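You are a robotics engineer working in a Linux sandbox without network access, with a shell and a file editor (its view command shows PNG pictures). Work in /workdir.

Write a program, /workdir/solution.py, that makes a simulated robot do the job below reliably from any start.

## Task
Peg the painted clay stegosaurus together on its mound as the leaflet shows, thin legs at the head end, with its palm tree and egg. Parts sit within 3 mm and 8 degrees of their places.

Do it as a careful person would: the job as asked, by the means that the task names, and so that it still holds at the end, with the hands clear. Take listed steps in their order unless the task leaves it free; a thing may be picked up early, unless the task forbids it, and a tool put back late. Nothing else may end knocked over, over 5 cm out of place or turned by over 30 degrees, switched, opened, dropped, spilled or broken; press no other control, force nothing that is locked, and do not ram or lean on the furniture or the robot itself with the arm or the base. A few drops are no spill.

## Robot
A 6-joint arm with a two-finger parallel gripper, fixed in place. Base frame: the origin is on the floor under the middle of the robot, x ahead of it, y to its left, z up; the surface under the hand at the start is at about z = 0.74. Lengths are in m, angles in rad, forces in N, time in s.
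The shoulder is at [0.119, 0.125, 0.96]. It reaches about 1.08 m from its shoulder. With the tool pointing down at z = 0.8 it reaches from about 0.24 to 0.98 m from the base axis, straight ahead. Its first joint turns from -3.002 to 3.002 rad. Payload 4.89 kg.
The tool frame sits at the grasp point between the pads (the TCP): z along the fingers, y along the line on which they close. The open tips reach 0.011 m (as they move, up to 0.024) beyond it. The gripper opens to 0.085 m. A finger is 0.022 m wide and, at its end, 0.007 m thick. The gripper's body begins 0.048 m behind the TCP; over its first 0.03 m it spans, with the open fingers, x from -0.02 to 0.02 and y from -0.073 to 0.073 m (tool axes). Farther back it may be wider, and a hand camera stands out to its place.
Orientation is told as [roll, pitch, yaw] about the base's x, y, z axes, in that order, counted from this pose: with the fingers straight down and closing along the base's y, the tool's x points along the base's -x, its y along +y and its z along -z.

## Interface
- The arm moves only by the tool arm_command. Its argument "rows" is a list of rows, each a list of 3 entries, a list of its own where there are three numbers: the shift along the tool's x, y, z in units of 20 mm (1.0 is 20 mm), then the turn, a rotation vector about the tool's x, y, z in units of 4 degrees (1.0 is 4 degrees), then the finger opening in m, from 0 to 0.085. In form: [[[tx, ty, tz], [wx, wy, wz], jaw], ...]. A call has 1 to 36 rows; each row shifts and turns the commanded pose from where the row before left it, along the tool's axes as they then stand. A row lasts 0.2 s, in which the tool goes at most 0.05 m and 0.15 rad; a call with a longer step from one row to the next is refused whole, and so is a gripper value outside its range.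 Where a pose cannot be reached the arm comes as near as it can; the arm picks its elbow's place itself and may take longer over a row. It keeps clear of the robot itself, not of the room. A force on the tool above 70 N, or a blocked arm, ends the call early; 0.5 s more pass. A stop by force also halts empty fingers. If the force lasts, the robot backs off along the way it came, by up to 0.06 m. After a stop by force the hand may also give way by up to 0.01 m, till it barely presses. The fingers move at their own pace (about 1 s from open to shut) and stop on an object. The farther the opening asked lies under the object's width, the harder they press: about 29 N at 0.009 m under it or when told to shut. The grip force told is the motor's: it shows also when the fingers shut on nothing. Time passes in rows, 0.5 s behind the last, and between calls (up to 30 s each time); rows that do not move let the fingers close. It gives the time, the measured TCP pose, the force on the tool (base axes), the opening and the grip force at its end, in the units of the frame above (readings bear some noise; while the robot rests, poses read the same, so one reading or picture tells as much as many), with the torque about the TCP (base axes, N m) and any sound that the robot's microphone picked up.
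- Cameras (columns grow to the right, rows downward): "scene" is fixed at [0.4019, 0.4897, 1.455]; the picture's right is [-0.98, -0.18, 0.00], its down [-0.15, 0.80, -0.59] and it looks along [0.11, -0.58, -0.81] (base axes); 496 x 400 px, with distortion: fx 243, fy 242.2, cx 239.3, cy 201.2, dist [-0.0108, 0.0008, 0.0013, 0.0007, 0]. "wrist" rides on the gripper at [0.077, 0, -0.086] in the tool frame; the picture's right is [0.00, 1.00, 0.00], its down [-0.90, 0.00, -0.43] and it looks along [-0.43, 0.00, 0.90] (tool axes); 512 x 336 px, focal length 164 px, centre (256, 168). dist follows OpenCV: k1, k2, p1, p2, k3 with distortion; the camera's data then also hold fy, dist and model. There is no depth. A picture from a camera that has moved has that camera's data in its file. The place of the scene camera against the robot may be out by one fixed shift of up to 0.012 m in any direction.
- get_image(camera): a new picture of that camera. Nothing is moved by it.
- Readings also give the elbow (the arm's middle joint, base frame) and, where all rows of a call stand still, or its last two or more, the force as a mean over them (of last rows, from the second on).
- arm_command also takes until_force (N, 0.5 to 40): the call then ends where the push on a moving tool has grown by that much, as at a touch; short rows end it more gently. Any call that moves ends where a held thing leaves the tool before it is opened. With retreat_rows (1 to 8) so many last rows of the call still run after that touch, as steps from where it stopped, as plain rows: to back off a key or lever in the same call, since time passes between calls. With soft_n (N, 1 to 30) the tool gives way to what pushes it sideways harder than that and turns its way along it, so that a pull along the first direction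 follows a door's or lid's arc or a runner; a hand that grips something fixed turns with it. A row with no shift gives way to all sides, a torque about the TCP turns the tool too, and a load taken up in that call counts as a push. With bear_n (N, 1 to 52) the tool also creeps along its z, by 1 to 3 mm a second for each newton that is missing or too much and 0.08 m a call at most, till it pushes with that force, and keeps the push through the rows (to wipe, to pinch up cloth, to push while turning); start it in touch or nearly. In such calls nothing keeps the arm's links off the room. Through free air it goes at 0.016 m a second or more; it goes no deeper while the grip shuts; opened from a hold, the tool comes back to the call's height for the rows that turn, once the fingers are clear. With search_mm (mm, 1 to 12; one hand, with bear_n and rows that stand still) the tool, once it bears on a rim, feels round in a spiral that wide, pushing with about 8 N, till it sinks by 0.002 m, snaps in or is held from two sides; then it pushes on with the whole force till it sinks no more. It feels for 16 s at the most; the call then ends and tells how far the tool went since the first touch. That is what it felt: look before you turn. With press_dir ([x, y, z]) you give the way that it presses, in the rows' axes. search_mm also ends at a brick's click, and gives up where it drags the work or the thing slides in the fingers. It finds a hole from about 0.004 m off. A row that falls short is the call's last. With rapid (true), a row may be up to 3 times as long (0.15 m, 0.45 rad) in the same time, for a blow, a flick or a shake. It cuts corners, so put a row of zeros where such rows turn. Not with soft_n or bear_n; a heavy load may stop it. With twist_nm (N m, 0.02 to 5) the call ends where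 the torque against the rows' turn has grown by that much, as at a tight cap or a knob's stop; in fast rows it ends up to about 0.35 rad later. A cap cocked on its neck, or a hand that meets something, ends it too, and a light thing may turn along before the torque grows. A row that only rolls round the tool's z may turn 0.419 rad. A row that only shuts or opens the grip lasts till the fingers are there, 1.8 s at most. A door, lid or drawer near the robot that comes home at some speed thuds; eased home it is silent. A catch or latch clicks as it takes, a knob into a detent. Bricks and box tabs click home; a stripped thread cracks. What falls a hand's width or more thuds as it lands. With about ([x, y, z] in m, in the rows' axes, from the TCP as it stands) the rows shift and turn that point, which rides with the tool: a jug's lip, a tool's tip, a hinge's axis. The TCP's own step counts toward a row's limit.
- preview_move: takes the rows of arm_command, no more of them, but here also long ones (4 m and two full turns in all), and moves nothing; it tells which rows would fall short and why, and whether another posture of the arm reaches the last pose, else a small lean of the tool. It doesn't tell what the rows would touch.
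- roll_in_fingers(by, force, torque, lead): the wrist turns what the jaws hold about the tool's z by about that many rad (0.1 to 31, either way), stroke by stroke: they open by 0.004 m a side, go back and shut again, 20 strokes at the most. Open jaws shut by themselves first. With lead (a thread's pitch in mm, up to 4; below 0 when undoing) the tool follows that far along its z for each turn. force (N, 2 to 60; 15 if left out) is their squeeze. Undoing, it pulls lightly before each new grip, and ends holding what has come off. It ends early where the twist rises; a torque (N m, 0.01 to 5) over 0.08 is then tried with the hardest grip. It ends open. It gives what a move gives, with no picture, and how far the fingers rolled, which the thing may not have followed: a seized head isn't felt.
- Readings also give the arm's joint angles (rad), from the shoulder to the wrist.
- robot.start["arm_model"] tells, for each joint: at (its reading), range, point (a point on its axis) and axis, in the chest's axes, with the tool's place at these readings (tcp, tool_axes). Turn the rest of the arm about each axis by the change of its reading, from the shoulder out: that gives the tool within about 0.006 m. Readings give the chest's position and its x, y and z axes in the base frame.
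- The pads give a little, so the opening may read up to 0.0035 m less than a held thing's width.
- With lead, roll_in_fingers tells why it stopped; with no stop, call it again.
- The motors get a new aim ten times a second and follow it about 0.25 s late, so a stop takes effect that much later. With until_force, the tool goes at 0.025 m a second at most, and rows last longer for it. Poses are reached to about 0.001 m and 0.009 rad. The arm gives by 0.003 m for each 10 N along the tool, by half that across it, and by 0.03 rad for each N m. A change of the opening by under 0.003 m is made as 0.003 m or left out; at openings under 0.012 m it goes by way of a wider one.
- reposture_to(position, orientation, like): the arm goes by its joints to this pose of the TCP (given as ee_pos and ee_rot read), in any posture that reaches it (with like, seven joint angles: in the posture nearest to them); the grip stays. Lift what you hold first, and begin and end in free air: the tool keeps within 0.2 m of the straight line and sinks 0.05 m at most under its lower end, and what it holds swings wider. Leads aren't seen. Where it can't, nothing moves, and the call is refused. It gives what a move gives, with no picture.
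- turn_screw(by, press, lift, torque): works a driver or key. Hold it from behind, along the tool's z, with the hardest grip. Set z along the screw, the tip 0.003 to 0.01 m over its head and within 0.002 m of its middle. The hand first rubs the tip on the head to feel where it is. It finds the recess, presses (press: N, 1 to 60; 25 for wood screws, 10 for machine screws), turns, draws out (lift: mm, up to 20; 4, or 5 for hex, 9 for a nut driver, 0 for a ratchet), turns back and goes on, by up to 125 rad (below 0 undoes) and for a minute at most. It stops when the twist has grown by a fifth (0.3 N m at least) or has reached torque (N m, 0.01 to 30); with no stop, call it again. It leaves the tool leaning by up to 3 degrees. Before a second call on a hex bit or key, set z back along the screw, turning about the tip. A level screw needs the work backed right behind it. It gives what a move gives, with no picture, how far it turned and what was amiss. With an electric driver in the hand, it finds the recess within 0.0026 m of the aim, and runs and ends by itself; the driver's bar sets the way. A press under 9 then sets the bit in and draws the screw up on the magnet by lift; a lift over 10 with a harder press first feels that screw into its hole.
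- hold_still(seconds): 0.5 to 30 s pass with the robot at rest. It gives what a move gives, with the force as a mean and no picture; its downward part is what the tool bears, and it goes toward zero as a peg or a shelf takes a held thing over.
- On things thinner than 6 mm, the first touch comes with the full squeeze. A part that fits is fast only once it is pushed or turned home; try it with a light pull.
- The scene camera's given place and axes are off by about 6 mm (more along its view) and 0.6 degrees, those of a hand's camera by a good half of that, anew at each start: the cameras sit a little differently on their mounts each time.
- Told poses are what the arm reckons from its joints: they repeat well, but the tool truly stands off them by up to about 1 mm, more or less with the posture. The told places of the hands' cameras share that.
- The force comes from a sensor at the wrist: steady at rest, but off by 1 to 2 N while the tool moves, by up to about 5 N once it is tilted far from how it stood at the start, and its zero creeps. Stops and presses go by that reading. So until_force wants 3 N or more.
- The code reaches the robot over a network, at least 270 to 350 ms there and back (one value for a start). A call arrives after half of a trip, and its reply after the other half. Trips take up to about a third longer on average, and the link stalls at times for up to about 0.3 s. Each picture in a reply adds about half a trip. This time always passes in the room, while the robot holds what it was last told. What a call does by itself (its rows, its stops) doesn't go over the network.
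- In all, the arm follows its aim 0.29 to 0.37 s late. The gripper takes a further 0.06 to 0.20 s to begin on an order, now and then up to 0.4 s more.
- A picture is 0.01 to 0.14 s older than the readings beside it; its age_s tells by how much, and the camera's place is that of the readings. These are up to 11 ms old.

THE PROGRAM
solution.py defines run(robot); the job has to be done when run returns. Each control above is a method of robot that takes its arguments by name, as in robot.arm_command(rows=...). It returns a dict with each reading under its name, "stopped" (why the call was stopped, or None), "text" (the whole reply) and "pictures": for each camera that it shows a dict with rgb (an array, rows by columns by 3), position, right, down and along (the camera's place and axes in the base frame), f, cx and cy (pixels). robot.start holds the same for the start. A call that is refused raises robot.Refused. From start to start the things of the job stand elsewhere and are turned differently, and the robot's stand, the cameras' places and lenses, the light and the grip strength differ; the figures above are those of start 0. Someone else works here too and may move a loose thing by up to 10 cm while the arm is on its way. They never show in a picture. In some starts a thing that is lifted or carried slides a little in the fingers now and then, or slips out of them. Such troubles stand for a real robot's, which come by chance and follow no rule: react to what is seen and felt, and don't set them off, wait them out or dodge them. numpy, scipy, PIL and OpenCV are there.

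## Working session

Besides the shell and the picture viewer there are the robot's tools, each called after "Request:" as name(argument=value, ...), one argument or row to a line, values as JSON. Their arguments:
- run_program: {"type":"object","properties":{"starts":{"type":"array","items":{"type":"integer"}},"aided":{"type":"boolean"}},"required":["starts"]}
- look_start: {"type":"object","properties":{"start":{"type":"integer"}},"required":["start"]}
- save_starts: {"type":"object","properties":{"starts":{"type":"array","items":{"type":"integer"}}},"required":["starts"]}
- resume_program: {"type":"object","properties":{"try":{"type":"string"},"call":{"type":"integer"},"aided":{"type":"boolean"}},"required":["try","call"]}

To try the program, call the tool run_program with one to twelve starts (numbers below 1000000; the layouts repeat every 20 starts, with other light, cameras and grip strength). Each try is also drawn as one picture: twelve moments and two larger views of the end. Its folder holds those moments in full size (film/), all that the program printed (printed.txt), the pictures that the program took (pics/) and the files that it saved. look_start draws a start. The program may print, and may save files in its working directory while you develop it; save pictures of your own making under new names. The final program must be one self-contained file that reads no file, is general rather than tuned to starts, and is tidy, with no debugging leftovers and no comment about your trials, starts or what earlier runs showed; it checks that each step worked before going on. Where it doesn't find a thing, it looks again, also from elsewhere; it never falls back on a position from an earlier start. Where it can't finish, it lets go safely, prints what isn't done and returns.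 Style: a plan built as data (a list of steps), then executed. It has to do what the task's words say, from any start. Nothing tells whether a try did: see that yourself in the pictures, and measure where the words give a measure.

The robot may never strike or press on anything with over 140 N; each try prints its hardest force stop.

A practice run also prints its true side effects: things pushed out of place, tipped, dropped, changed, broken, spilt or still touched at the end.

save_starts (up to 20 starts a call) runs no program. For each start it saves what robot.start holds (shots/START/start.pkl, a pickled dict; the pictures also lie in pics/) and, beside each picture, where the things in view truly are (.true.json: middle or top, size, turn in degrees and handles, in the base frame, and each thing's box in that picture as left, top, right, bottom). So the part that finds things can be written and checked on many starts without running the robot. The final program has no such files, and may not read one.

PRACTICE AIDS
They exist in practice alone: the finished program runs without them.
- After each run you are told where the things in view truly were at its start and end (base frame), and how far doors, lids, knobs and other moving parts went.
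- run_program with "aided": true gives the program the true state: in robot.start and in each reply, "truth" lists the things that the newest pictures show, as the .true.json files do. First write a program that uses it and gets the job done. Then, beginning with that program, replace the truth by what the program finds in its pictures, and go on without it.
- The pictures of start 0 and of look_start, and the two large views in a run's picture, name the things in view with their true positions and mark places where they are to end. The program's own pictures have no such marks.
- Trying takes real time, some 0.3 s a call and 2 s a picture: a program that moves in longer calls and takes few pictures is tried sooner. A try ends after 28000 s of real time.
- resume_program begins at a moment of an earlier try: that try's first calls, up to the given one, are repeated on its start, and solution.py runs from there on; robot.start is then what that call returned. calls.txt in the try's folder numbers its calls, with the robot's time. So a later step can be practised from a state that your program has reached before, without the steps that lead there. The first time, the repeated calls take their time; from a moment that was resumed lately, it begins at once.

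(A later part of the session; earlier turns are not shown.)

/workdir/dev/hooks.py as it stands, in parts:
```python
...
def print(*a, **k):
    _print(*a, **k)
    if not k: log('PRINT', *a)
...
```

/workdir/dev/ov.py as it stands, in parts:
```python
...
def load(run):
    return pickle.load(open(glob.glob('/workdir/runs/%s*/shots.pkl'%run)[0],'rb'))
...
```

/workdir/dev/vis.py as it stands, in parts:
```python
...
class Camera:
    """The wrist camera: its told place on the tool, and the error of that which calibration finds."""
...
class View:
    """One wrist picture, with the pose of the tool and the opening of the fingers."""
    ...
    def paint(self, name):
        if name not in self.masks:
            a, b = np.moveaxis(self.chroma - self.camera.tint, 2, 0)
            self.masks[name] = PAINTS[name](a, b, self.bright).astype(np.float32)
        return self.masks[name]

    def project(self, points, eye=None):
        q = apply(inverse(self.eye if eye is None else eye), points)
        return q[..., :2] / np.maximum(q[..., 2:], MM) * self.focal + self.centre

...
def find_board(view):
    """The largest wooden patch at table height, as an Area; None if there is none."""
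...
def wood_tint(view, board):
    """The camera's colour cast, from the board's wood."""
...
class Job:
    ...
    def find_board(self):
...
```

Request:
run_program(
  starts=[100,101,102,103,104,105,106,107,108,109,110,111],
)

```text
start 100: the program ran to its end; ended at 668 s after 326 calls; force stops 0; side effects: none; picture: runs/025_start100/film.png
truly, at the start (base frame, m): thin green leg middle [0.578, 0.225, 0.782], turned -90.0 degrees; thin green leg middle [0.578, 0.125, 0.782], turned -90.0 degrees; thick green leg middle [0.578, 0.075, 0.782], turned -90.0 degrees; thick green leg middle [0.578, 0.175, 0.782], turned -90.0 degrees; green dinosaur body middle [0.773, 0.365, 0.78], turned -90.0 degrees; green dinosaur head middle [0.588, 0.378, 0.765], turned -90.0 degrees; green dinosaur tail middle [0.678, 0.363, 0.764], turned -90.0 degrees; yellow back plate middle [0.583, -0.065, 0.771], turned -90.0 degrees; orange back plate middle [0.583, -0.185, 0.774], turned -90.0 degrees; red back plate middle [0.643, -0.065, 0.778], turned -90.0 degrees; orange back plate middle [0.583, -0.125, 0.774], turned -90.0 degrees; yellow back plate middle [0.643, -0.125, 0.771], turned -90.0 degrees; cream tail spike middle [0.643, -0.185, 0.774], turned -90.0 degrees; cream tail spike middle [0.578, -0.005, 0.774], turned -90.0 degrees; brown palm trunk middle [0.728, -0.065, 0.814], turned -90.0 degrees; green palm crown middle [0.793, -0.13, 0.765], turned -90.0 degrees
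truly, at the end (base frame, m): thin green leg middle [0.723, 0.151, 0.788], turned -90.0 degrees; thick green leg middle [0.722, 0.091, 0.788], turned -90.0 degrees; green dinosaur body middle [0.738, 0.121, 0.834], turned -90.0 degrees; green dinosaur head middle [0.738, 0.217, 0.821], turned -90.0 degrees; green dinosaur tail middle [0.738, 0.011, 0.819], turned -90.0 degrees; yellow back plate middle [0.738, 0.173, 0.86], turned -91.0 degrees; orange back plate middle [0.738, 0.095, 0.869], turned -90.0 degrees; red back plate middle [0.738, 0.121, 0.875], turned -90.0 degrees; orange back plate middle [0.738, 0.148, 0.869], turned -90.0 degrees; yellow back plate middle [0.738, 0.069, 0.86], turned -91.0 degrees; cream tail spike middle [0.739, -0.029, 0.831], turned -90.0 degrees; cream tail spike middle [0.738, -0.001, 0.832], turned -89.0 degrees; brown palm trunk middle [0.781, 0.039, 0.82], turned -80.0 degrees; green palm crown middle [0.781, 0.039, 0.885], turned -90.0 degrees; blue clay egg middle [0.702, 0.195, 0.778], turned -90.0 degrees; brown clay mound middle [0.738, 0.12, 0.762], turned -90.0 degrees
The stegosaurus is complete.

start 101: the program ran to its end; ended at 623 s after 305 calls; force stops 0; side effects: none; picture: runs/025_start101/film.png
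truly, at the start (base frame, m): thin green leg middle [0.578, 0.225, 0.782], turned -90.0 degrees; thin green leg middle [0.578, 0.125, 0.782], turned -90.0 degrees; thick green leg middle [0.578, 0.075, 0.782], turned -90.0 degrees; thick green leg middle [0.578, 0.175, 0.782], turned -90.0 degrees; green dinosaur body middle [0.773, 0.365, 0.78], turned -90.0 degrees; green dinosaur head middle [0.588, 0.378, 0.765], turned -90.0 degrees; green dinosaur tail middle [0.678, 0.363, 0.764], turned -90.0 degrees; yellow back plate middle [0.583, -0.065, 0.771], turned -90.0 degrees; orange back plate middle [0.583, -0.185, 0.774], turned -90.0 degrees; red back plate middle [0.643, -0.065, 0.778], turned -90.0 degrees; orange back plate middle [0.583, -0.125, 0.774], turned -90.0 degrees; yellow back plate middle [0.643, -0.125, 0.771], turned -90.0 degrees; cream tail spike middle [0.643, -0.185, 0.774], turned -90.0 degrees; cream tail spike middle [0.578, -0.005, 0.774], turned -90.0 degrees; brown palm trunk middle [0.728, -0.065, 0.814], turned -90.0 degrees; green palm crown middle [0.793, -0.13, 0.765], turned -90.0 degrees
truly, at the end (base frame, m): thin green leg middle [0.723, 0.151, 0.788], turned -90.0 degrees; thick green leg middle [0.723, 0.091, 0.788], turned -90.0 degrees; green dinosaur body middle [0.739, 0.121, 0.834], turned -90.0 degrees; green dinosaur head middle [0.739, 0.216, 0.821], turned -90.0 degrees; green dinosaur tail middle [0.739, 0.011, 0.819], turned -91.0 degrees; yellow back plate middle [0.739, 0.173, 0.86], turned -90.0 degrees; orange back plate middle [0.739, 0.094, 0.869], turned -91.0 degrees; red back plate middle [0.739, 0.121, 0.875], turned -89.0 degrees; orange back plate middle [0.739, 0.148, 0.869], turned -89.0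 degrees; yellow back plate middle [0.74, 0.069, 0.86], turned -90.0 degrees; cream tail spike middle [0.738, -0.029, 0.831], turned -90.0 degrees; cream tail spike middle [0.738, -0.001, 0.832], turned -89.0 degrees; brown palm trunk middle [0.781, 0.039, 0.82], turned -90.0 degrees; green palm crown middle [0.78, 0.038, 0.885], turned -90.0 degrees; blue clay egg middle [0.702, 0.196, 0.778], turned -90.0 degrees; brown clay mound middle [0.738, 0.12, 0.762], turned -90.0 degrees
The stegosaurus is complete.

start 102: the program ran to its end; ended at 1849 s after 661 calls; force stops 0; side effects: none; picture: runs/025_start102/film.png
truly, at the start (base frame, m): thin green leg middle [0.578, 0.225, 0.782], turned -90.0 degrees; thin green leg middle [0.578, 0.125, 0.782], turned -90.0 degrees; thick green leg middle [0.578, 0.075, 0.782], turned -90.0 degrees; thick green leg middle [0.578, 0.175, 0.782], turned -90.0 degrees; green dinosaur body middle [0.773, 0.365, 0.78], turned -90.0 degrees; green dinosaur head middle [0.588, 0.378, 0.765], turned -90.0 degrees; green dinosaur tail middle [0.678, 0.363, 0.764], turned -90.0 degrees; yellow back plate middle [0.583, -0.065, 0.771], turned -90.0 degrees; orange back plate middle [0.583, -0.185, 0.774], turned -90.0 degrees; red back plate middle [0.643, -0.065, 0.778], turned -90.0 degrees; orange back plate middle [0.583, -0.125, 0.774], turned -90.0 degrees; yellow back plate middle [0.643, -0.125, 0.771], turned -90.0 degrees; cream tail spike middle [0.643, -0.185, 0.774], turned -90.0 degrees; cream tail spike middle [0.578, -0.005, 0.774], turned -90.0 degrees; brown palm trunk middle [0.728, -0.065, 0.814], turned -90.0 degrees; green palm crown middle [0.793, -0.13, 0.765], turned -90.0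 degrees
truly, at the end (base frame, m): thin green leg middle [0.8, -0.198, 0.762], turned -91.0 degrees; thin green leg middle [0.578, 0.125, 0.782], turned -90.0 degrees; thick green leg middle [0.578, 0.075, 0.782], turned -90.0 degrees; thick green leg middle [0.578, 0.175, 0.782], turned -90.0 degrees; green dinosaur body middle [0.773, 0.365, 0.78], turned -90.0 degrees; green dinosaur head middle [0.588, 0.378, 0.765], turned -90.0 degrees; green dinosaur tail middle [0.678, 0.363, 0.764], turned -90.0 degrees; yellow back plate middle [0.583, -0.065, 0.771], turned -90.0 degrees; orange back plate middle [0.583, -0.185, 0.774], turned -90.0 degrees; red back plate middle [0.643, -0.065, 0.778], turned -90.0 degrees; orange back plate middle [0.583, -0.125, 0.774], turned -90.0 degrees; yellow back plate middle [0.643, -0.125, 0.771], turned -90.0 degrees; cream tail spike middle [0.643, -0.185, 0.774], turned -90.0 degrees; cream tail spike middle [0.578, -0.005, 0.774], turned -90.0 degrees; brown palm trunk middle [0.728, -0.065, 0.814], turned -90.0 degrees; green palm crown middle [0.793, -0.13, 0.765], turned -90.0 degrees
Stopped: the front right leg could not be put in place.
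Not done: front right leg, hind right leg, front left leg, hind left leg, body, head, tail, front yellow plate, front orange plate, red plate, hind orange plate, hind yellow plate, inner tail spike, outer tail spike, egg, palm trunk, palm crown

start 103: the program ran to its end; ended at 729 s after 342 calls; force stops 0; side effects: none; picture: runs/025_start103/film.png
truly, at the start (base frame, m): thin green leg middle [0.578, 0.225, 0.782], turned -90.0 degrees; thin green leg middle [0.578, 0.125, 0.782], turned -90.0 degrees; thick green leg middle [0.578, 0.075, 0.782], turned -90.0 degrees; thick green leg middle [0.578, 0.175, 0.782], turned -90.0 degrees; green dinosaur body middle [0.773, 0.365, 0.78], turned -90.0 degrees; green dinosaur head middle [0.588, 0.378, 0.765], turned -90.0 degrees; green dinosaur tail middle [0.678, 0.363, 0.764], turned -90.0 degrees; yellow back plate middle [0.583, -0.065, 0.771], turned -90.0 degrees; orange back plate middle [0.583, -0.185, 0.774], turned -90.0 degrees; red back plate middle [0.643, -0.065, 0.778], turned -90.0 degrees; orange back plate middle [0.583, -0.125, 0.774], turned -90.0 degrees; yellow back plate middle [0.643, -0.125, 0.771], turned -90.0 degrees; cream tail spike middle [0.643, -0.185, 0.774], turned -90.0 degrees; cream tail spike middle [0.578, -0.005, 0.774], turned -90.0 degrees; brown palm trunk middle [0.728, -0.065, 0.814], turned -90.0 degrees; green palm crown middle [0.793, -0.13, 0.765], turned -90.0 degrees
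truly, at the end (base frame, m): thin green leg middle [0.723, 0.15, 0.788], turned -90.0 degrees; thick green leg middle [0.723, 0.09, 0.788], turned -90.0 degrees; green dinosaur body middle [0.739, 0.12, 0.834], turned -90.0 degrees; green dinosaur head middle [0.739, 0.215, 0.821], turned -90.0 degrees; green dinosaur tail middle [0.739, 0.008, 0.819], turned -91.0 degrees; yellow back plate middle [0.739, 0.172, 0.86], turned -90.0 degrees; orange back plate middle [0.74, 0.093, 0.869], turned -90.0 degrees; red back plate middle [0.739, 0.12, 0.875], turned -89.0 degrees; orange back plate middle [0.739, 0.147, 0.869], turned -89.0 degrees; yellow back plate middle [0.739, 0.068, 0.86], turned -92.0 degrees; cream tail spike middle [0.738, -0.032, 0.831], turned -90.0 degrees; cream tail spike middle [0.739, -0.003, 0.832], turned -90.0 degrees; brown palm trunk middle [0.781, 0.038, 0.82], turned -91.0 degrees; green palm crown middle [0.781, 0.038, 0.885], turned -91.0 degrees; blue clay egg middle [0.702, 0.195, 0.778], turned -90.0 degrees; brown clay mound middle [0.738, 0.12, 0.762], turned -90.0 degrees
tail: the tail slipped out
The stegosaurus is complete.

start 104: the program ran to its end; ended at 641 s after 306 calls; force stops 0; side effects: none; picture: runs/025_start104/film.png
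truly, at the start (base frame, m): thin green leg middle [0.578, 0.225, 0.782], turned -90.0 degrees; thin green leg middle [0.578, 0.125, 0.782], turned -90.0 degrees; thick green leg middle [0.578, 0.075, 0.782], turned -90.0 degrees; thick green leg middle [0.578, 0.175, 0.782], turned -90.0 degrees; green dinosaur body middle [0.773, 0.365, 0.78], turned -90.0 degrees; green dinosaur head middle [0.588, 0.378, 0.765], turned -90.0 degrees; green dinosaur tail middle [0.678, 0.363, 0.764], turned -90.0 degrees; yellow back plate middle [0.583, -0.065, 0.771], turned -90.0 degrees; orange back plate middle [0.583, -0.185, 0.774], turned -90.0 degrees; red back plate middle [0.643, -0.065, 0.778], turned -90.0 degrees; orange back plate middle [0.583, -0.125, 0.774], turned -90.0 degrees; yellow back plate middle [0.643, -0.125, 0.771], turned -90.0 degrees; cream tail spike middle [0.643, -0.185, 0.774], turned -90.0 degrees; cream tail spike middle [0.578, -0.005, 0.774], turned -90.0 degrees; brown palm trunk middle [0.728, -0.065, 0.814], turned -90.0 degrees; green palm crown middle [0.793, -0.13, 0.765], turned -90.0 degrees
truly, at the end (base frame, m): thin green leg middle [0.722, 0.151, 0.788], turned -90.0 degrees; thick green leg middle [0.722, 0.091, 0.788], turned -90.0 degrees; green dinosaur body middle [0.737, 0.121, 0.834], turned -90.0 degrees; green dinosaur head middle [0.738, 0.217, 0.821], turned -91.0 degrees; green dinosaur tail middle [0.737, 0.011, 0.819], turned -90.0 degrees; yellow back plate middle [0.738, 0.174, 0.86], turned -93.0 degrees; orange back plate middle [0.737, 0.094, 0.869], turned -90.0 degrees; red back plate middle [0.737, 0.122, 0.875], turned -90.0 degrees; orange back plate middle [0.737, 0.148, 0.869], turned -90.0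 degrees; yellow back plate middle [0.737, 0.069, 0.86], turned -88.0 degrees; cream tail spike middle [0.738, -0.028, 0.831], turned -90.0 degrees; cream tail spike middle [0.738, 0.0, 0.832], turned -91.0 degrees; brown palm trunk middle [0.781, 0.039, 0.82], turned -90.0 degrees; green palm crown middle [0.781, 0.039, 0.885], turned -90.0 degrees; blue clay egg middle [0.702, 0.196, 0.778], turned -90.0 degrees; brown clay mound middle [0.738, 0.12, 0.762], turned -90.0 degrees
The stegosaurus is complete.

start 105: the program ran to its end; ended at 676 s after 342 calls; force stops 0; side effects: none; picture: runs/025_start105/film.png
truly, at the start (base frame, m): thin green leg middle [0.578, 0.225, 0.782], turned -90.0 degrees; thin green leg middle [0.578, 0.125, 0.782], turned -90.0 degrees; thick green leg middle [0.578, 0.075, 0.782], turned -90.0 degrees; thick green leg middle [0.578, 0.175, 0.782], turned -90.0 degrees; green dinosaur body middle [0.773, 0.365, 0.78], turned -90.0 degrees; green dinosaur head middle [0.588, 0.378, 0.765], turned -90.0 degrees; green dinosaur tail middle [0.678, 0.363, 0.764], turned -90.0 degrees; yellow back plate middle [0.583, -0.065, 0.771], turned -90.0 degrees; orange back plate middle [0.583, -0.185, 0.774], turned -90.0 degrees; red back plate middle [0.643, -0.065, 0.778], turned -90.0 degrees; orange back plate middle [0.583, -0.125, 0.774], turned -90.0 degrees; yellow back plate middle [0.643, -0.125, 0.771], turned -90.0 degrees; cream tail spike middle [0.578, -0.005, 0.774], turned -90.0 degrees; brown palm trunk middle [0.728, -0.065, 0.814], turned -90.0 degrees; green palm crown middle [0.793, -0.13, 0.765], turned -90.0 degrees; blue clay egg middle [0.728, -0.185, 0.772], turned -90.0 degrees
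truly, at the end (base frame, m): thin green leg middle [0.723, 0.151, 0.788], turned -90.0 degrees; thick green leg middle [0.723, 0.091, 0.788], turned -91.0 degrees; green dinosaur body middle [0.739, 0.121, 0.834], turned -90.0 degrees; green dinosaur head middle [0.738, 0.216, 0.821], turned -89.0 degrees; green dinosaur tail middle [0.739, 0.01, 0.819], turned -90.0 degrees; yellow back plate middle [0.739, 0.173, 0.86], turned -89.0 degrees; orange back plate middle [0.739, 0.094, 0.869], turned -90.0 degrees; red back plate middle [0.739, 0.121, 0.875], turned -90.0 degrees; orange back plate middle [0.739, 0.148, 0.869], turned -88.0 degrees; yellow back plate middle [0.739, 0.069, 0.86], turned -92.0 degrees; cream tail spike middle [0.739, -0.03, 0.831], turned -90.0 degrees; cream tail spike middle [0.739, -0.002, 0.832], turned -90.0 degrees; brown palm trunk middle [0.781, 0.038, 0.82], turned -90.0 degrees; green palm crown middle [0.781, 0.038, 0.885], turned -90.0 degrees; blue clay egg middle [0.702, 0.195, 0.778], turned -90.0 degrees; brown clay mound middle [0.738, 0.12, 0.762], turned -90.0 degrees
The stegosaurus is complete.

start 106: the program ran to its end; ended at 691 s after 328 calls; force stops 0; side effects: none; picture: runs/025_start106/film.png
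truly, at the start (base frame, m): thin green leg middle [0.578, 0.225, 0.782], turned -90.0 degrees; thin green leg middle [0.578, 0.125, 0.782], turned -90.0 degrees; thick green leg middle [0.578, 0.075, 0.782], turned -90.0 degrees; thick green leg middle [0.578, 0.175, 0.782], turned -90.0 degrees; green dinosaur body middle [0.773, 0.365, 0.78], turned -90.0 degrees; green dinosaur head middle [0.588, 0.378, 0.765], turned -90.0 degrees; green dinosaur tail middle [0.678, 0.363, 0.764], turned -90.0 degrees; yellow back plate middle [0.583, -0.065, 0.771], turned -90.0 degrees; orange back plate middle [0.583, -0.185, 0.774], turned -90.0 degrees; red back plate middle [0.643, -0.065, 0.778], turned -90.0 degrees; orange back plate middle [0.583, -0.125, 0.774], turned -90.0 degrees; yellow back plate middle [0.643, -0.125, 0.771], turned -90.0 degrees; cream tail spike middle [0.643, -0.185, 0.774], turned -90.0 degrees; cream tail spike middle [0.578, -0.005, 0.774], turned -90.0 degrees; brown palm trunk middle [0.728, -0.065, 0.814], turned -90.0 degrees; green palm crown middle [0.793, -0.13, 0.765], turned -90.0 degrees
truly, at the end (base frame, m): thin green leg middle [0.723, 0.15, 0.788], turned -90.0 degrees; thick green leg middle [0.723, 0.09, 0.788], turned -90.0 degrees; green dinosaur body middle [0.738, 0.12, 0.834], turned -90.0 degrees; green dinosaur head middle [0.738, 0.219, 0.82], turned -90.0 degrees; green dinosaur tail middle [0.738, 0.01, 0.819], turned -90.0 degrees; yellow back plate middle [0.738, 0.173, 0.86], turned -89.0 degrees; orange back plate middle [0.738, 0.094, 0.869], turned -90.0 degrees; red back plate middle [0.738, 0.121, 0.875], turned -90.0 degrees; orange back plate middle [0.738, 0.148, 0.869], turned -90.0 degrees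; yellow back plate middle [0.738, 0.068, 0.86], turned -90.0 degrees; cream tail spike middle [0.738, -0.03, 0.831], turned -68.0 degrees; cream tail spike middle [0.738, -0.001, 0.832], turned -90.0 degrees; brown palm trunk middle [0.781, 0.038, 0.82], turned -90.0 degrees; green palm crown middle [0.782, 0.037, 0.885], turned -91.0 degrees; blue clay egg middle [0.702, 0.195, 0.778], turned -90.0 degrees; brown clay mound middle [0.738, 0.12, 0.762], turned -90.0 degrees
tail: the tail was not where it had been seen
The stegosaurus is complete.

start 107: the program ran to its end; ended at 622 s after 326 calls; force stops 0; side effects: none; picture: runs/025_start107/film.png
truly, at the start (base frame, m): thin green leg middle [0.578, 0.225, 0.782], turned -90.0 degrees; thin green leg middle [0.578, 0.125, 0.782], turned -90.0 degrees; thick green leg middle [0.578, 0.075, 0.782], turned -90.0 degrees; thick green leg middle [0.578, 0.175, 0.782], turned -90.0 degrees; green dinosaur body middle [0.773, 0.365, 0.78], turned -90.0 degrees; green dinosaur head middle [0.588, 0.378, 0.765], turned -90.0 degrees; green dinosaur tail middle [0.678, 0.363, 0.764], turned -90.0 degrees; yellow back plate middle [0.583, -0.065, 0.771], turned -90.0 degrees; orange back plate middle [0.583, -0.185, 0.774], turned -90.0 degrees; red back plate middle [0.643, -0.065, 0.778], turned -90.0 degrees; orange back plate middle [0.583, -0.125, 0.774], turned -90.0 degrees; yellow back plate middle [0.643, -0.125, 0.771], turned -90.0 degrees; cream tail spike middle [0.643, -0.185, 0.774], turned -90.0 degrees; cream tail spike middle [0.578, -0.005, 0.774], turned -90.0 degrees; brown palm trunk middle [0.728, -0.065, 0.814], turned -90.0 degrees; green palm crown middle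 [0.793, -0.13, 0.765], turned -90.0 degrees
truly, at the end (base frame, m): thin green leg middle [0.723, 0.15, 0.788], turned -90.0 degrees; thick green leg middle [0.722, 0.09, 0.788], turned -90.0 degrees; green dinosaur body middle [0.738, 0.121, 0.834], turned -90.0 degrees; green dinosaur head middle [0.739, 0.217, 0.821], turned -90.0 degrees; green dinosaur tail middle [0.738, 0.011, 0.819], turned -90.0 degrees; yellow back plate middle [0.738, 0.173, 0.86], turned -90.0 degrees; orange back plate middle [0.738, 0.094, 0.869], turned -90.0 degrees; red back plate middle [0.739, 0.121, 0.875], turned -91.0 degrees; orange back plate middle [0.738, 0.148, 0.869], turned -90.0 degrees; yellow back plate middle [0.738, 0.069, 0.86], turned -92.0 degrees; cream tail spike middle [0.737, -0.029, 0.831], turned -90.0 degrees; cream tail spike middle [0.738, -0.001, 0.832], turned -91.0 degrees; brown palm trunk middle [0.781, 0.038, 0.82], turned -90.0 degrees; green palm crown middle [0.781, 0.037, 0.885], turned -91.0 degrees; blue clay egg middle [0.702, 0.195, 0.778], turned -90.0 degrees; brown clay mound middle [0.738, 0.12, 0.762], turned -90.0 degrees
The stegosaurus is complete.

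start 108: the program ran to its end; ended at 668 s after 324 calls; force stops 0; side effects: none; picture: runs/025_start108/film.png
truly, at the start (base frame, m): thin green leg middle [0.578, 0.225, 0.782], turned -90.0 degrees; thin green leg middle [0.578, 0.125, 0.782], turned -90.0 degrees; thick green leg middle [0.578, 0.075, 0.782], turned -90.0 degrees; thick green leg middle [0.578, 0.175, 0.782], turned -90.0 degrees; green dinosaur body middle [0.773, 0.365, 0.78], turned -90.0 degrees; green dinosaur head middle [0.588, 0.378, 0.765], turned -90.0 degrees; green dinosaur tail middle [0.678, 0.363, 0.764], turned -90.0 degrees; yellow back plate middle [0.583, -0.065, 0.771], turned -90.0 degrees; orange back plate middle [0.583, -0.185, 0.774], turned -90.0 degrees; red back plate middle [0.643, -0.065, 0.778], turned -90.0 degrees; orange back plate middle [0.583, -0.125, 0.774], turned -90.0 degrees; yellow back plate middle [0.643, -0.125, 0.771], turned -90.0 degrees; brown palm trunk middle [0.728, -0.065, 0.814], turned -90.0 degrees; green palm crown middle [0.793, -0.13, 0.765], turned -90.0 degrees; blue clay egg middle [0.728, -0.185, 0.772], turned -90.0 degrees; figure parts board middle [0.688, 0.12, 0.753], turned -90.0 degrees
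truly, at the end (base frame, m): thin green leg middle [0.722, 0.151, 0.788], turned -90.0 degrees; thick green leg middle [0.722, 0.091, 0.788], turned -89.0 degrees; green dinosaur body middle [0.737, 0.121, 0.834], turned -90.0 degrees; green dinosaur head middle [0.738, 0.217, 0.821], turned -90.0 degrees; green dinosaur tail middle [0.737, 0.011, 0.819], turned -90.0 degrees; yellow back plate middle [0.737, 0.174, 0.86], turned -90.0 degrees; orange back plate middle [0.737, 0.094, 0.869], turned -89.0 degrees; red back plate middle [0.737, 0.121, 0.875], turned -89.0 degrees; orange back plate middle [0.738, 0.148, 0.869], turned -89.0 degrees; yellow back plate middle [0.738, 0.069, 0.86], turned -90.0 degrees; cream tail spike middle [0.739, -0.028, 0.831], turned -90.0 degrees; cream tail spike middle [0.737, 0.0, 0.832], turned -97.0 degrees; brown palm trunk middle [0.781, 0.039, 0.82], turned -90.0 degrees; green palm crown middle [0.781, 0.039, 0.885], turned -89.0 degrees; blue clay egg middle [0.702, 0.196, 0.778], turned -90.0 degrees; brown clay mound middle [0.738, 0.12, 0.762], turned -90.0 degrees
head: the head was not where it had been seen
The stegosaurus is complete.

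start 109: the program ran to its end; ended at 665 s after 327 calls; force stops 0; side effects: none; picture: runs/025_start109/film.png
truly, at the start (base frame, m): thin green leg middle [0.578, 0.225, 0.782], turned -90.0 degrees; thin green leg middle [0.578, 0.125, 0.782], turned -90.0 degrees; thick green leg middle [0.578, 0.075, 0.782], turned -90.0 degrees; thick green leg middle [0.578, 0.175, 0.782], turned -90.0 degrees; green dinosaur body middle [0.773, 0.365, 0.78], turned -90.0 degrees; green dinosaur head middle [0.588, 0.378, 0.765], turned -90.0 degrees; green dinosaur tail middle [0.678, 0.363, 0.764], turned -90.0 degrees; yellow back plate middle [0.583, -0.065, 0.771], turned -90.0 degrees; orange back plate middle [0.583, -0.185, 0.774], turned -90.0 degrees; red back plate middle [0.643, -0.065, 0.778], turned -90.0 degrees; orange back plate middle [0.583, -0.125, 0.774], turned -90.0 degrees; yellow back plate middle [0.643, -0.125, 0.771], turned -90.0 degrees; cream tail spike middle [0.643, -0.185, 0.774], turned -90.0 degrees; cream tail spike middle [0.578, -0.005, 0.774], turned -90.0 degrees; brown palm trunk middle [0.728, -0.065, 0.814], turned -90.0 degrees; green palm crown middle [0.793, -0.13, 0.765], turned -90.0 degrees
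truly, at the end (base frame, m): thin green leg middle [0.723, 0.15, 0.788], turned -90.0 degrees; thick green leg middle [0.723, 0.09, 0.788], turned -90.0 degrees; green dinosaur body middle [0.738, 0.121, 0.834], turned -90.0 degrees; green dinosaur head middle [0.738, 0.216, 0.821], turned -90.0 degrees; green dinosaur tail middle [0.739, 0.01, 0.819], turned -90.0 degrees; yellow back plate middle [0.738, 0.173, 0.86], turned -90.0 degrees; orange back plate middle [0.739, 0.094, 0.869], turned -90.0 degrees; red back plate middle [0.739, 0.121, 0.875], turned -89.0 degrees; orange back plate middle [0.738, 0.148, 0.869], turned -89.0 degrees; yellow back plate middle [0.739, 0.069, 0.86], turned -90.0 degrees; cream tail spike middle [0.739, -0.03, 0.831], turned -90.0 degrees; cream tail spike middle [0.739, -0.002, 0.832], turned -90.0 degrees; brown palm trunk middle [0.781, 0.038, 0.82], turned -90.0 degrees; green palm crown middle [0.781, 0.038, 0.885], turned -90.0 degrees; blue clay egg middle [0.702, 0.195, 0.778], turned -90.0 degrees; brown clay mound middle [0.738, 0.12, 0.762], turned -90.0 degrees
The stegosaurus is complete.

start 110: the program ran to its end; ended at 628 s after 310 calls; force stops 0; side effects: none; picture: runs/025_start110/film.png
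truly, at the start (base frame, m): thin green leg middle [0.578, 0.225, 0.782], turned -90.0 degrees; thin green leg middle [0.578, 0.125, 0.782], turned -90.0 degrees; thick green leg middle [0.578, 0.075, 0.782], turned -90.0 degrees; thick green leg middle [0.578, 0.175, 0.782], turned -90.0 degrees; green dinosaur body middle [0.773, 0.365, 0.78], turned -90.0 degrees; green dinosaur head middle [0.588, 0.378, 0.765], turned -90.0 degrees; green dinosaur tail middle [0.678, 0.363, 0.764], turned -90.0 degrees; yellow back plate middle [0.583, -0.065, 0.771], turned -90.0 degrees; orange back plate middle [0.583, -0.185, 0.774], turned -90.0 degrees; red back plate middle [0.643, -0.065, 0.778], turned -90.0 degrees; orange back plate middle [0.583, -0.125, 0.774], turned -90.0 degrees; yellow back plate middle [0.643, -0.125, 0.771], turned -90.0 degrees; cream tail spike middle [0.643, -0.185, 0.774], turned -90.0 degrees; cream tail spike middle [0.578, -0.005, 0.774], turned -90.0 degrees; brown palm trunk middle [0.728, -0.065, 0.814], turned -90.0 degrees; green palm crown middle [0.793, -0.13, 0.765], turned -90.0 degrees
truly, at the end (base frame, m): thin green leg middle [0.723, 0.15, 0.788], turned -89.0 degrees; thick green leg middle [0.722, 0.09, 0.788], turned -89.0 degrees; green dinosaur body middle [0.738, 0.121, 0.834], turned -90.0 degrees; green dinosaur head middle [0.738, 0.216, 0.821], turned -90.0 degrees; green dinosaur tail middle [0.738, 0.009, 0.819], turned -90.0 degrees; yellow back plate middle [0.738, 0.173, 0.86], turned -90.0 degrees; orange back plate middle [0.738, 0.094, 0.869], turned -89.0 degrees; red back plate middle [0.738, 0.121, 0.875], turned -89.0 degrees; orange back plate middle [0.738, 0.148, 0.869], turned -90.0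 degrees; yellow back plate middle [0.738, 0.069, 0.86], turned -89.0 degrees; cream tail spike middle [0.737, -0.03, 0.831], turned -90.0 degrees; cream tail spike middle [0.738, -0.002, 0.832], turned -89.0 degrees; brown palm trunk middle [0.781, 0.038, 0.82], turned -90.0 degrees; green palm crown middle [0.781, 0.038, 0.885], turned -90.0 degrees; blue clay egg middle [0.702, 0.195, 0.778], turned -90.0 degrees; brown clay mound middle [0.738, 0.12, 0.762], turned -90.0 degrees
The stegosaurus is complete.

start 111: the program ran to its end; ended at 641 s after 301 calls; force stops 0; side effects: none; picture: runs/025_start111/film.png
truly, at the start (base frame, m): thin green leg middle [0.578, 0.225, 0.782], turned -90.0 degrees; thin green leg middle [0.578, 0.125, 0.782], turned -90.0 degrees; thick green leg middle [0.578, 0.075, 0.782], turned -90.0 degrees; thick green leg middle [0.578, 0.175, 0.782], turned -90.0 degrees; green dinosaur body middle [0.773, 0.365, 0.78], turned -90.0 degrees; green dinosaur head middle [0.588, 0.378, 0.765], turned -90.0 degrees; green dinosaur tail middle [0.678, 0.363, 0.764], turned -90.0 degrees; yellow back plate middle [0.583, -0.065, 0.771], turned -90.0 degrees; orange back plate middle [0.583, -0.185, 0.774], turned -90.0 degrees; red back plate middle [0.643, -0.065, 0.778], turned -90.0 degrees; orange back plate middle [0.583, -0.125, 0.774], turned -90.0 degrees; yellow back plate middle [0.643, -0.125, 0.771], turned -90.0 degrees; cream tail spike middle [0.643, -0.185, 0.774], turned -90.0 degrees; cream tail spike middle [0.578, -0.005, 0.774], turned -90.0 degrees; brown palm trunk middle [0.728, -0.065, 0.814], turned -90.0 degrees; green palm crown middle [0.793, -0.13, 0.765], turned -90.0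 degrees
truly, at the end (base frame, m): thin green leg middle [0.723, 0.151, 0.788], turned -89.0 degrees; thick green leg middle [0.723, 0.091, 0.788], turned -90.0 degrees; green dinosaur body middle [0.739, 0.121, 0.834], turned -90.0 degrees; green dinosaur head middle [0.739, 0.217, 0.821], turned -90.0 degrees; green dinosaur tail middle [0.739, 0.011, 0.819], turned -90.0 degrees; yellow back plate middle [0.739, 0.174, 0.86], turned -89.0 degrees; orange back plate middle [0.739, 0.095, 0.869], turned -87.0 degrees; red back plate middle [0.739, 0.122, 0.875], turned -89.0 degrees; orange back plate middle [0.739, 0.149, 0.869], turned -89.0 degrees; yellow back plate middle [0.739, 0.07, 0.86], turned -90.0 degrees; cream tail spike middle [0.739, -0.028, 0.831], turned -90.0 degrees; cream tail spike middle [0.738, -0.001, 0.832], turned -90.0 degrees; brown palm trunk middle [0.781, 0.039, 0.82], turned -90.0 degrees; green palm crown middle [0.781, 0.038, 0.885], turned -90.0 degrees; blue clay egg middle [0.702, 0.195, 0.778], turned -90.0 degrees; brown clay mound middle [0.738, 0.12, 0.762], turned -90.0 degrees
The stegosaurus is complete.
```

```bash
cd /workdir; ls runs/025_start102 runs/025_start102/pics | head -30; ls runs/025_start102/pics | wc -l; head -60 runs/025_start102/calls.txt | cut -c1-150
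```

```text
runs/025_start102:
calls.txt
film
film.png
pics
printed.txt
solution.py

runs/025_start102/pics:
000_scene.json
000_scene.png
000_wrist.json
000_wrist.png
002_wrist.json
002_wrist.png
005_wrist.json
005_wrist.png
007_wrist.json
007_wrist.png
009_wrist.json
009_wrist.png
012_wrist.json
012_wrist.png
014_wrist.json
014_wrist.png
017_wrist.json
017_wrist.png
019_wrist.json
019_wrist.png
022_wrist.json
518
1 4.1 s arm_command
2 4.5 s get_image
3 8.3 s arm_command
4 8.7 s get_image
5 10.6 s arm_command
6 11.0 s get_image
7 13.0 s arm_command
8 13.4 s get_image
9 15.4 s arm_command
10 15.9 s get_image
11 17.9 s arm_command
12 18.3 s get_image
13 27.3 s arm_command
14 27.6 s get_image
15 30.4 s arm_command
16 30.8 s get_image
17 35.6 s arm_command
18 35.9 s get_image
19 38.5 s arm_command
20 38.9 s get_image
21 43.8 s arm_command
22 44.1 s get_image
23 47.1 s arm_command
24 47.5 s get_image
25 56.9 s arm_command
26 57.2 s get_image
27 59.3 s arm_command
28 59.7 s get_image
29 61.6 s arm_command
30 62.0 s get_image
31 64.0 s arm_command
32 64.3 s get_image
33 66.4 s arm_command
34 66.8 s get_image
35 72.1 s arm_command
36 72.5 s get_image
37 75.9 s arm_command
38 76.3 s get_image
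39 79.8 s arm_command
40 80.2 s get_image
41 85.4 s arm_command
42 85.7 s get_image
43 89.1 s arm_command
44 89.5 s get_image
45 92.9 s arm_command
46 93.2 s get_image
47 104.0 s arm_command
48 104.4 s get_image
49 107.9 s arm_command
50 108.3 s get_image
51 111.6 s arm_command
52 112.0 s get_image
53 117.0 s arm_command
54 117.4 s get_image
55 120.8 s arm_command
56 121.3 s get_image
57 124.7 s arm_command
58 125.1 s get_image
59 136.3 s arm_command
60 136.8 s get_image
```

View /workdir/runs/025_start102/film.png

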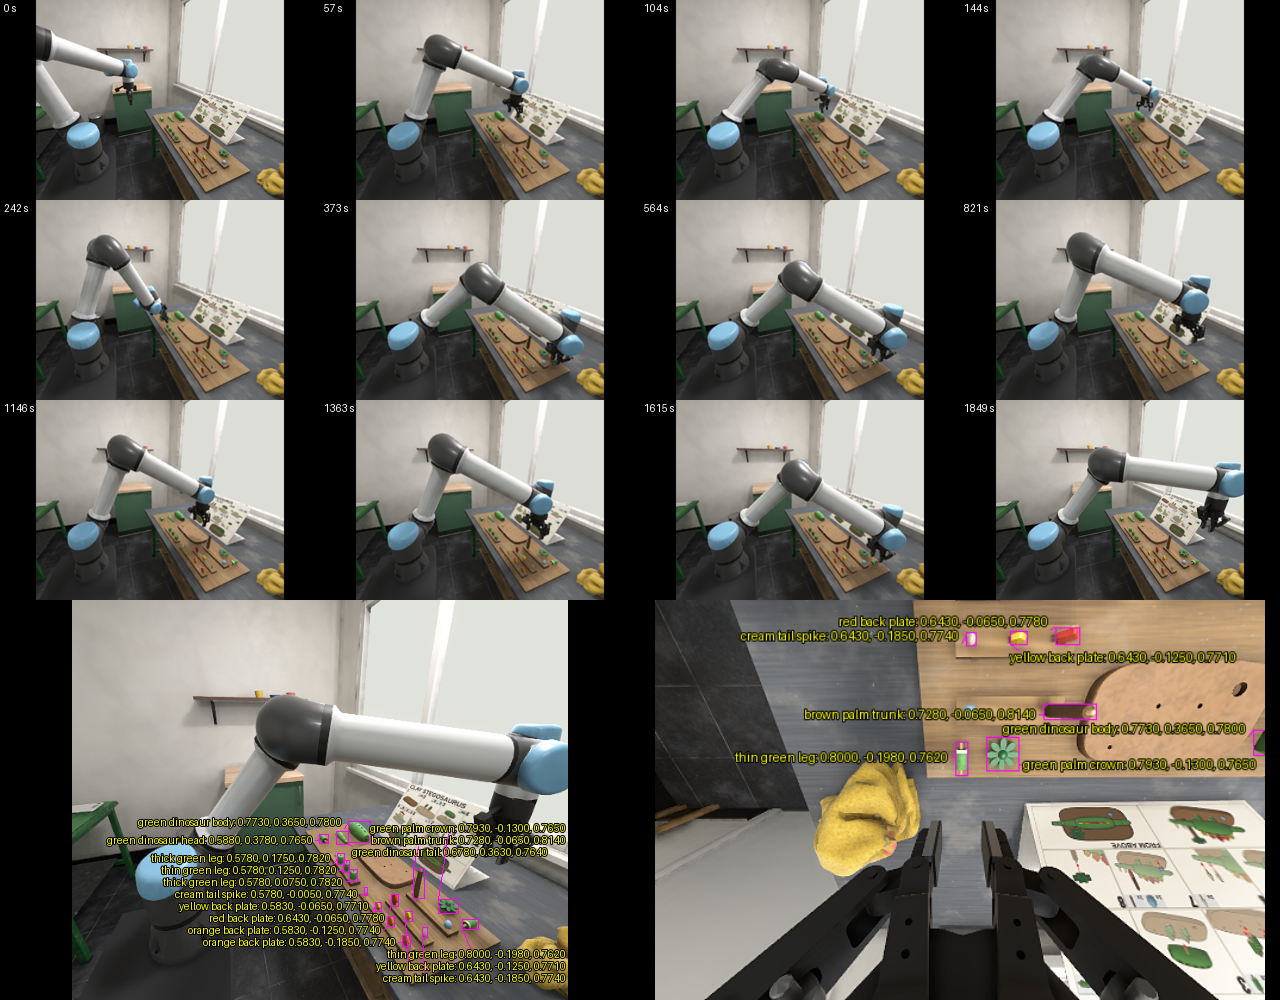

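```bash
cd /workdir && cat runs/025_start102/pics/002_wrist.json | head -c 600; echo; cat > dev/rp.py <<'E'
# replay helpers for runs without shots.pkl
import json,glob,numpy as np
from PIL import Image
from vis import *
np.set_printoptions(precision=2,suppress=True,linewidth=200)
def pics(run):
    out=[]
    for f in sorted(glob.glob('/workdir/runs/%s/pics/*_wrist.json'%run),key=lambda f:int(f.split('/')[-1].split('_')[0])):
        p=json.load(open(f)); p['rgb']=np.array(Image.open(f[:-4]+'png').convert('RGB')); p['n']=int(f.split('/')[-1].split('_')[0]); out.append(p)
    return out
E
cd dev; python - <<'E'
import pickle,numpy as np
from rp import *
P=pics('025_start102'); print(len(P),{k:v for k,v in P[1].items() if k!='rgb'})
for p in P[:70]: print(p['n'],np.round(p['position'],3),end=' | ')
for r in ('023_start42','023_start43'):
    S=pickle.load(open('/workdir/runs/%s/shots.pkl'%r,'rb')); print(S[0]['cam'][0], S[1]['pic']['f'])
E
```

```text
{"position": [0.573, 0.0995, 1.1468], "right": [-0.001, 1.0, 0.0003], "down": [0.9031, 0.0008, 0.4293], "along": [0.4293, 0.0008, -0.9031], "f": 163.9, "cx": 256.0, "cy": 168.0, "age_s": 0.097}
258 {'position': [0.573, 0.0995, 1.1468], 'right': [-0.001, 1.0, 0.0003], 'down': [0.9031, 0.0008, 0.4293], 'along': [0.4293, 0.0008, -0.9031], 'f': 163.9, 'cx': 256.0, 'cy': 168.0, 'age_s': 0.097, 'n': 2}
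0 [0.22 0.31 1.09] | 2 [0.57 0.1  1.15] | 5 [0.63 0.09 1.03] | 7 [0.63 0.03 1.03] | 9 [ 0.63 -0.04  1.03] | 12 [ 0.63 -0.1   1.03] | 14 [ 0.63 -0.16  1.03] | 17 [0.74 0.07 0.94] | 19 [0.74 0.01 0.94] | 22 [0.62 0.12 0.91] | 24 [0.69 0.12 0.94] | 27 [0.74 0.24 0.94] | 29 [0.74 0.17 0.94] | 32 [0.63 0.09 1.03] | 34 [0.63 0.03 1.03] | 36 [ 0.63 -0.04  1.03] | 39 [ 0.63 -0.1   1.03] | 41 [ 0.63 -0.16  1.03] | 44 [0.53 0.32 0.94] | 46 [0.49 0.25 0.94] | 49 [0.53 0.18 0.94] | 52 [0.53 0.32 0.94] | 54 [0.49 0.25 0.94] | 57 [0.53 0.17 0.94] | 60 [0.73 0.37 0.94] | 62 [0.69 0.3  0.94] | 65 [0.73 0.23 0.94] | 67 [0.53 0.32 0.94] | 70 [0.49 0.24 0.94] | 72 [0.53 0.17 0.94] | 75 [0.73 0.37 0.94] | 77 [0.69 0.3  0.94] | 80 [0.73 0.23 0.94] | 82 [0.53 0.32 0.94] | 85 [0.49 0.24 0.94] | 87 [0.53 0.17 0.94] | 90 [0.63 0.09 1.  ] | 92 [0.64 0.03 1.  ] | 94 [ 0.64 -0.03  1.  ] | 96 [ 0.64 -0.1   1.  ] | 99 [ 0.64 -0.16  1.  ] | 101 [0.73 0.39 0.94] | 104 [0.69 0.32 0.94] | 106 [0.73 0.24 0.94] | 109 [0.64 0.39 0.94] | 111 [0.59 0.32 0.94] | 113 [0.64 0.25 0.94] | 116 [0.47 0.28 0.88] | 128 [ 0.52 -0.15  0.96] | 131 [ 0.48 -0.23  0.96] | 133 [ 0.52 -0.3   0.96] | 136 [ 0.64 -0.16  1.03] | 138 [ 0.63 -0.1   1.03] | 140 [ 0.63 -0.03  1.03] | 142 [0.63 0.03 1.03] | 144 [0.63 0.09 1.03] | 146 [0.63 0.09 1.  ] | 148 [0.63 0.03 1.  ] | 151 [ 0.63 -0.03  1.  ] | 153 [ 0.63 -0.1   1.  ] | 155 [ 0.63 -0.16  1.  ] | 158 [ 0.51 -0.18  0.9 ] | 170 [ 0.76 -0.12  0.96] | 172 [ 0.71 -0.2   0.96] | 174 [ 0.76 -0.27  0.96] | 177 [ 0.63 -0.16  1.03] | 179 [ 0.63 -0.1   1.03] | 181 [ 0.63 -0.03  1.03] | 183 [0.63 0.03 1.03] | 185 [0.63 0.09 1.03] | [[-0.   -0.9  -0.43  0.08]
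 [ 1.   -0.    0.    0.  ]
 [-0.   -0.43  0.9  -0.09]
 [ 0.    0.    0.    1.  ]] 163.9
[[-0.   -0.9  -0.43  0.08]
 [ 1.   -0.    0.   -0.  ]
 [-0.   -0.43  0.9  -0.09]
 [ 0.    0.    0.    1.  ]] 163.9
```

```bash
cd /workdir/dev; cat > t31.py <<'E'
import pickle,numpy as np
from rp import *
P=pics('025_start102')
mount=pickle.load(open('/workdir/runs/023_start42/shots.pkl','rb'))[0]['cam'][0]
cam=Camera(mount); v=View(P[1],cam,.085)
b=find_board(v); print(b.frame[:3,3],b.half_size,wood_tint(v,b))
m=(v.paint('wood')*255).astype(np.uint8)
Image.fromarray(np.vstack([np.hstack([P[1]['rgb'],np.dstack([m]*3)])])).save('x.png')
for y in np.arange(-.24,.5,.06):
    uv=v.project(np.array([[.815,y,.752],[.555,y,.752]])); 
    print(round(y,2),[ (np.round(v.chroma[int(q[1]),int(q[0])],2), int(v.bright[int(q[1]),int(q[0])])) for q in uv])
E
python t31.py
```

```text
[ 0.69 -0.03  0.75] [0.14 0.21] [-0.08 -0.03]
-0.24 [(array([0.01, 0.14], dtype=float32), 209), (array([0.06, 0.2 ], dtype=float32), 204)]
-0.18 [(array([0.04, 0.17], dtype=float32), 215), (array([0.08, 0.2 ], dtype=float32), 184)]
-0.12 [(array([-0.57,  0.3 ], dtype=float32), 192), (array([0.07, 0.2 ], dtype=float32), 188)]
-0.06 [(array([0.06, 0.18], dtype=float32), 206), (array([0.06, 0.19], dtype=float32), 181)]
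0.0 [(array([0.05, 0.19], dtype=float32), 202), (array([0.06, 0.21], dtype=float32), 160)]
0.06 [(array([0.07, 0.18], dtype=float32), 221), (array([0.07, 0.2 ], dtype=float32), 119)]
0.12 [(array([0.05, 0.16], dtype=float32), 221), (array([0.07, 0.2 ], dtype=float32), 125)]
0.18 [(array([0.05, 0.17], dtype=float32), 226), (array([0.06, 0.19], dtype=float32), 150)]
0.24 [(array([0.01, 0.14], dtype=float32), 215), (array([0.06, 0.19], dtype=float32), 175)]
0.3 [(array([0.04, 0.18], dtype=float32), 204), (array([0.05, 0.19], dtype=float32), 206)]
0.36 [(array([-0.36,  0.25], dtype=float32), 260), (array([0.01, 0.14], dtype=float32), 201)]
0.42 [(array([-0.3 ,  0.16], dtype=float32), 257), (array([0.01, 0.15], dtype=float32), 210)]
0.48 [(array([0.02, 0.19], dtype=float32), 212), (array([0.04, 0.18], dtype=float32), 210)]
```

View /workdir/dev/x.png

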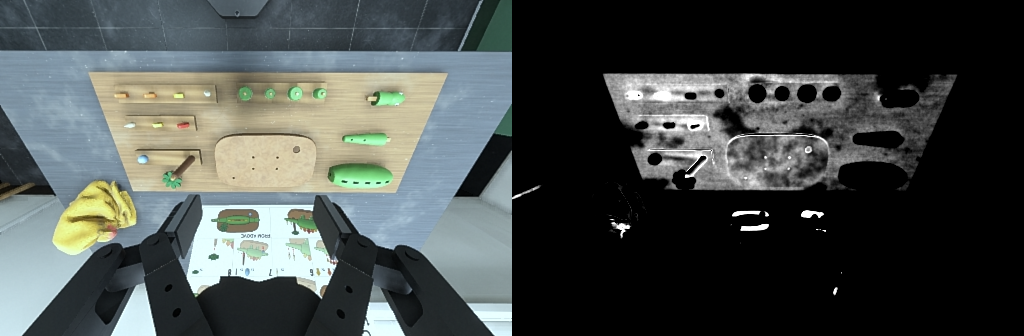

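Request:
save_starts(
  starts=[200,201,202,203,204,205,206,207,208,209,210,211,212,213,214,215,216,217,218,219],
)

```text
shots/200: start.pkl, pics/000_scene.true.json, pics/000_wrist.true.json
shots/201: start.pkl, pics/000_scene.true.json, pics/000_wrist.true.json
shots/202: start.pkl, pics/000_scene.true.json, pics/000_wrist.true.json
shots/203: start.pkl, pics/000_scene.true.json, pics/000_wrist.true.json
shots/204: start.pkl, pics/000_scene.true.json, pics/000_wrist.true.json
shots/205: start.pkl, pics/000_scene.true.json, pics/000_wrist.true.json
shots/206: start.pkl, pics/000_scene.true.json, pics/000_wrist.true.json
shots/207: start.pkl, pics/000_scene.true.json, pics/000_wrist.true.json
shots/208: start.pkl, pics/000_scene.true.json, pics/000_wrist.true.json
shots/209: start.pkl, pics/000_scene.true.json, pics/000_wrist.true.json
shots/210: start.pkl, pics/000_scene.true.json, pics/000_wrist.true.json
shots/211: start.pkl, pics/000_scene.true.json, pics/000_wrist.true.json
shots/212: start.pkl, pics/000_scene.true.json, pics/000_wrist.true.json
shots/213: start.pkl, pics/000_scene.true.json, pics/000_wrist.true.json
shots/214: start.pkl, pics/000_scene.true.json, pics/000_wrist.true.json
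shots/215: start.pkl, pics/000_scene.true.json, pics/000_wrist.true.json
shots/216: start.pkl, pics/000_scene.true.json, pics/000_wrist.true.json
shots/217: start.pkl, pics/000_scene.true.json, pics/000_wrist.true.json
shots/218: start.pkl, pics/000_scene.true.json, pics/000_wrist.true.json
shots/219: start.pkl, pics/000_scene.true.json, pics/000_wrist.true.json
```

```bash
cd /workdir; ls shots | wc -l; ls shots/200 shots/200/pics; head -c 700 shots/200/pics/*wrist.true.json
```

```text
40
shots/200:
pics
start.pkl

shots/200/pics:
000_scene.json
000_scene.png
000_scene.true.json
000_wrist.json
000_wrist.png
000_wrist.true.json
{"time_s": 0.0, "things": [{"name": "thin green leg", "centre": [0.578, 0.225, 0.782], "size": [0.02, 0.02, 0.056], "yaw": -90.0, "tilt": 0, "foot_top_z": [0.754, 0.81], "box": [397, 155, 422, 169]}, {"name": "thin green leg", "centre": [0.578, 0.125, 0.782], "size": [0.02, 0.02, 0.056], "yaw": -90.0, "tilt": 0, "foot_top_z": [0.754, 0.81], "box": [351, 155, 369, 169]}, {"name": "thick green leg", "centre": [0.578, 0.075, 0.782], "size": [0.026, 0.026, 0.056], "yaw": -90.0, "tilt": 0, "foot_top_z": [0.754, 0.81], "box": [326, 153, 345, 171]}, {"name": "thick green leg", "centre": [0.578, 0.175, 0.782], "size": [0.026, 0.026, 0.056], "yaw": -90.0, "tilt": 0, "foot_top_z": [0.754, 0.81], "box"
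```

Request:
save_starts(
  starts=[220,221,222,223,224,225,226,227,228,229,230,231,232,233,234,235,236,237,238,239],
)

```text
shots/220: start.pkl, pics/000_scene.true.json, pics/000_wrist.true.json
shots/221: start.pkl, pics/000_scene.true.json, pics/000_wrist.true.json
shots/222: start.pkl, pics/000_scene.true.json, pics/000_wrist.true.json
shots/223: start.pkl, pics/000_scene.true.json, pics/000_wrist.true.json
shots/224: start.pkl, pics/000_scene.true.json, pics/000_wrist.true.json
shots/225: start.pkl, pics/000_scene.true.json, pics/000_wrist.true.json
shots/226: start.pkl, pics/000_scene.true.json, pics/000_wrist.true.json
shots/227: start.pkl, pics/000_scene.true.json, pics/000_wrist.true.json
shots/228: start.pkl, pics/000_scene.true.json, pics/000_wrist.true.json
shots/229: start.pkl, pics/000_scene.true.json, pics/000_wrist.true.json
shots/230: start.pkl, pics/000_scene.true.json, pics/000_wrist.true.json
shots/231: start.pkl, pics/000_scene.true.json, pics/000_wrist.true.json
shots/232: start.pkl, pics/000_scene.true.json, pics/000_wrist.true.json
shots/233: start.pkl, pics/000_scene.true.json, pics/000_wrist.true.json
shots/234: start.pkl, pics/000_scene.true.json, pics/000_wrist.true.json
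shots/235: start.pkl, pics/000_scene.true.json, pics/000_wrist.true.json
shots/236: start.pkl, pics/000_scene.true.json, pics/000_wrist.true.json
shots/237: start.pkl, pics/000_scene.true.json, pics/000_wrist.true.json
shots/238: start.pkl, pics/000_scene.true.json, pics/000_wrist.true.json
shots/239: start.pkl, pics/000_scene.true.json, pics/000_wrist.true.json
```

Request:
save_starts(
  starts=[240,241,242,243,244,245,246,247,248,249,250,251,252,253,254,255,256,257,258,259],
)

```text
shots/240: start.pkl, pics/000_scene.true.json, pics/000_wrist.true.json
shots/241: start.pkl, pics/000_scene.true.json, pics/000_wrist.true.json
shots/242: start.pkl, pics/000_scene.true.json, pics/000_wrist.true.json
shots/243: start.pkl, pics/000_scene.true.json, pics/000_wrist.true.json
shots/244: start.pkl, pics/000_scene.true.json, pics/000_wrist.true.json
shots/245: start.pkl, pics/000_scene.true.json, pics/000_wrist.true.json
shots/246: start.pkl, pics/000_scene.true.json, pics/000_wrist.true.json
shots/247: start.pkl, pics/000_scene.true.json, pics/000_wrist.true.json
shots/248: start.pkl, pics/000_scene.true.json, pics/000_wrist.true.json
shots/249: start.pkl, pics/000_scene.true.json, pics/000_wrist.true.json
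shots/250: start.pkl, pics/000_scene.true.json, pics/000_wrist.true.json
shots/251: start.pkl, pics/000_scene.true.json, pics/000_wrist.true.json
shots/252: start.pkl, pics/000_scene.true.json, pics/000_wrist.true.json
shots/253: start.pkl, pics/000_scene.true.json, pics/000_wrist.true.json
shots/254: start.pkl, pics/000_scene.true.json, pics/000_wrist.true.json
shots/255: start.pkl, pics/000_scene.true.json, pics/000_wrist.true.json
shots/256: start.pkl, pics/000_scene.true.json, pics/000_wrist.true.json
shots/257: start.pkl, pics/000_scene.true.json, pics/000_wrist.true.json
shots/258: start.pkl, pics/000_scene.true.json, pics/000_wrist.true.json
shots/259: start.pkl, pics/000_scene.true.json, pics/000_wrist.true.json
```

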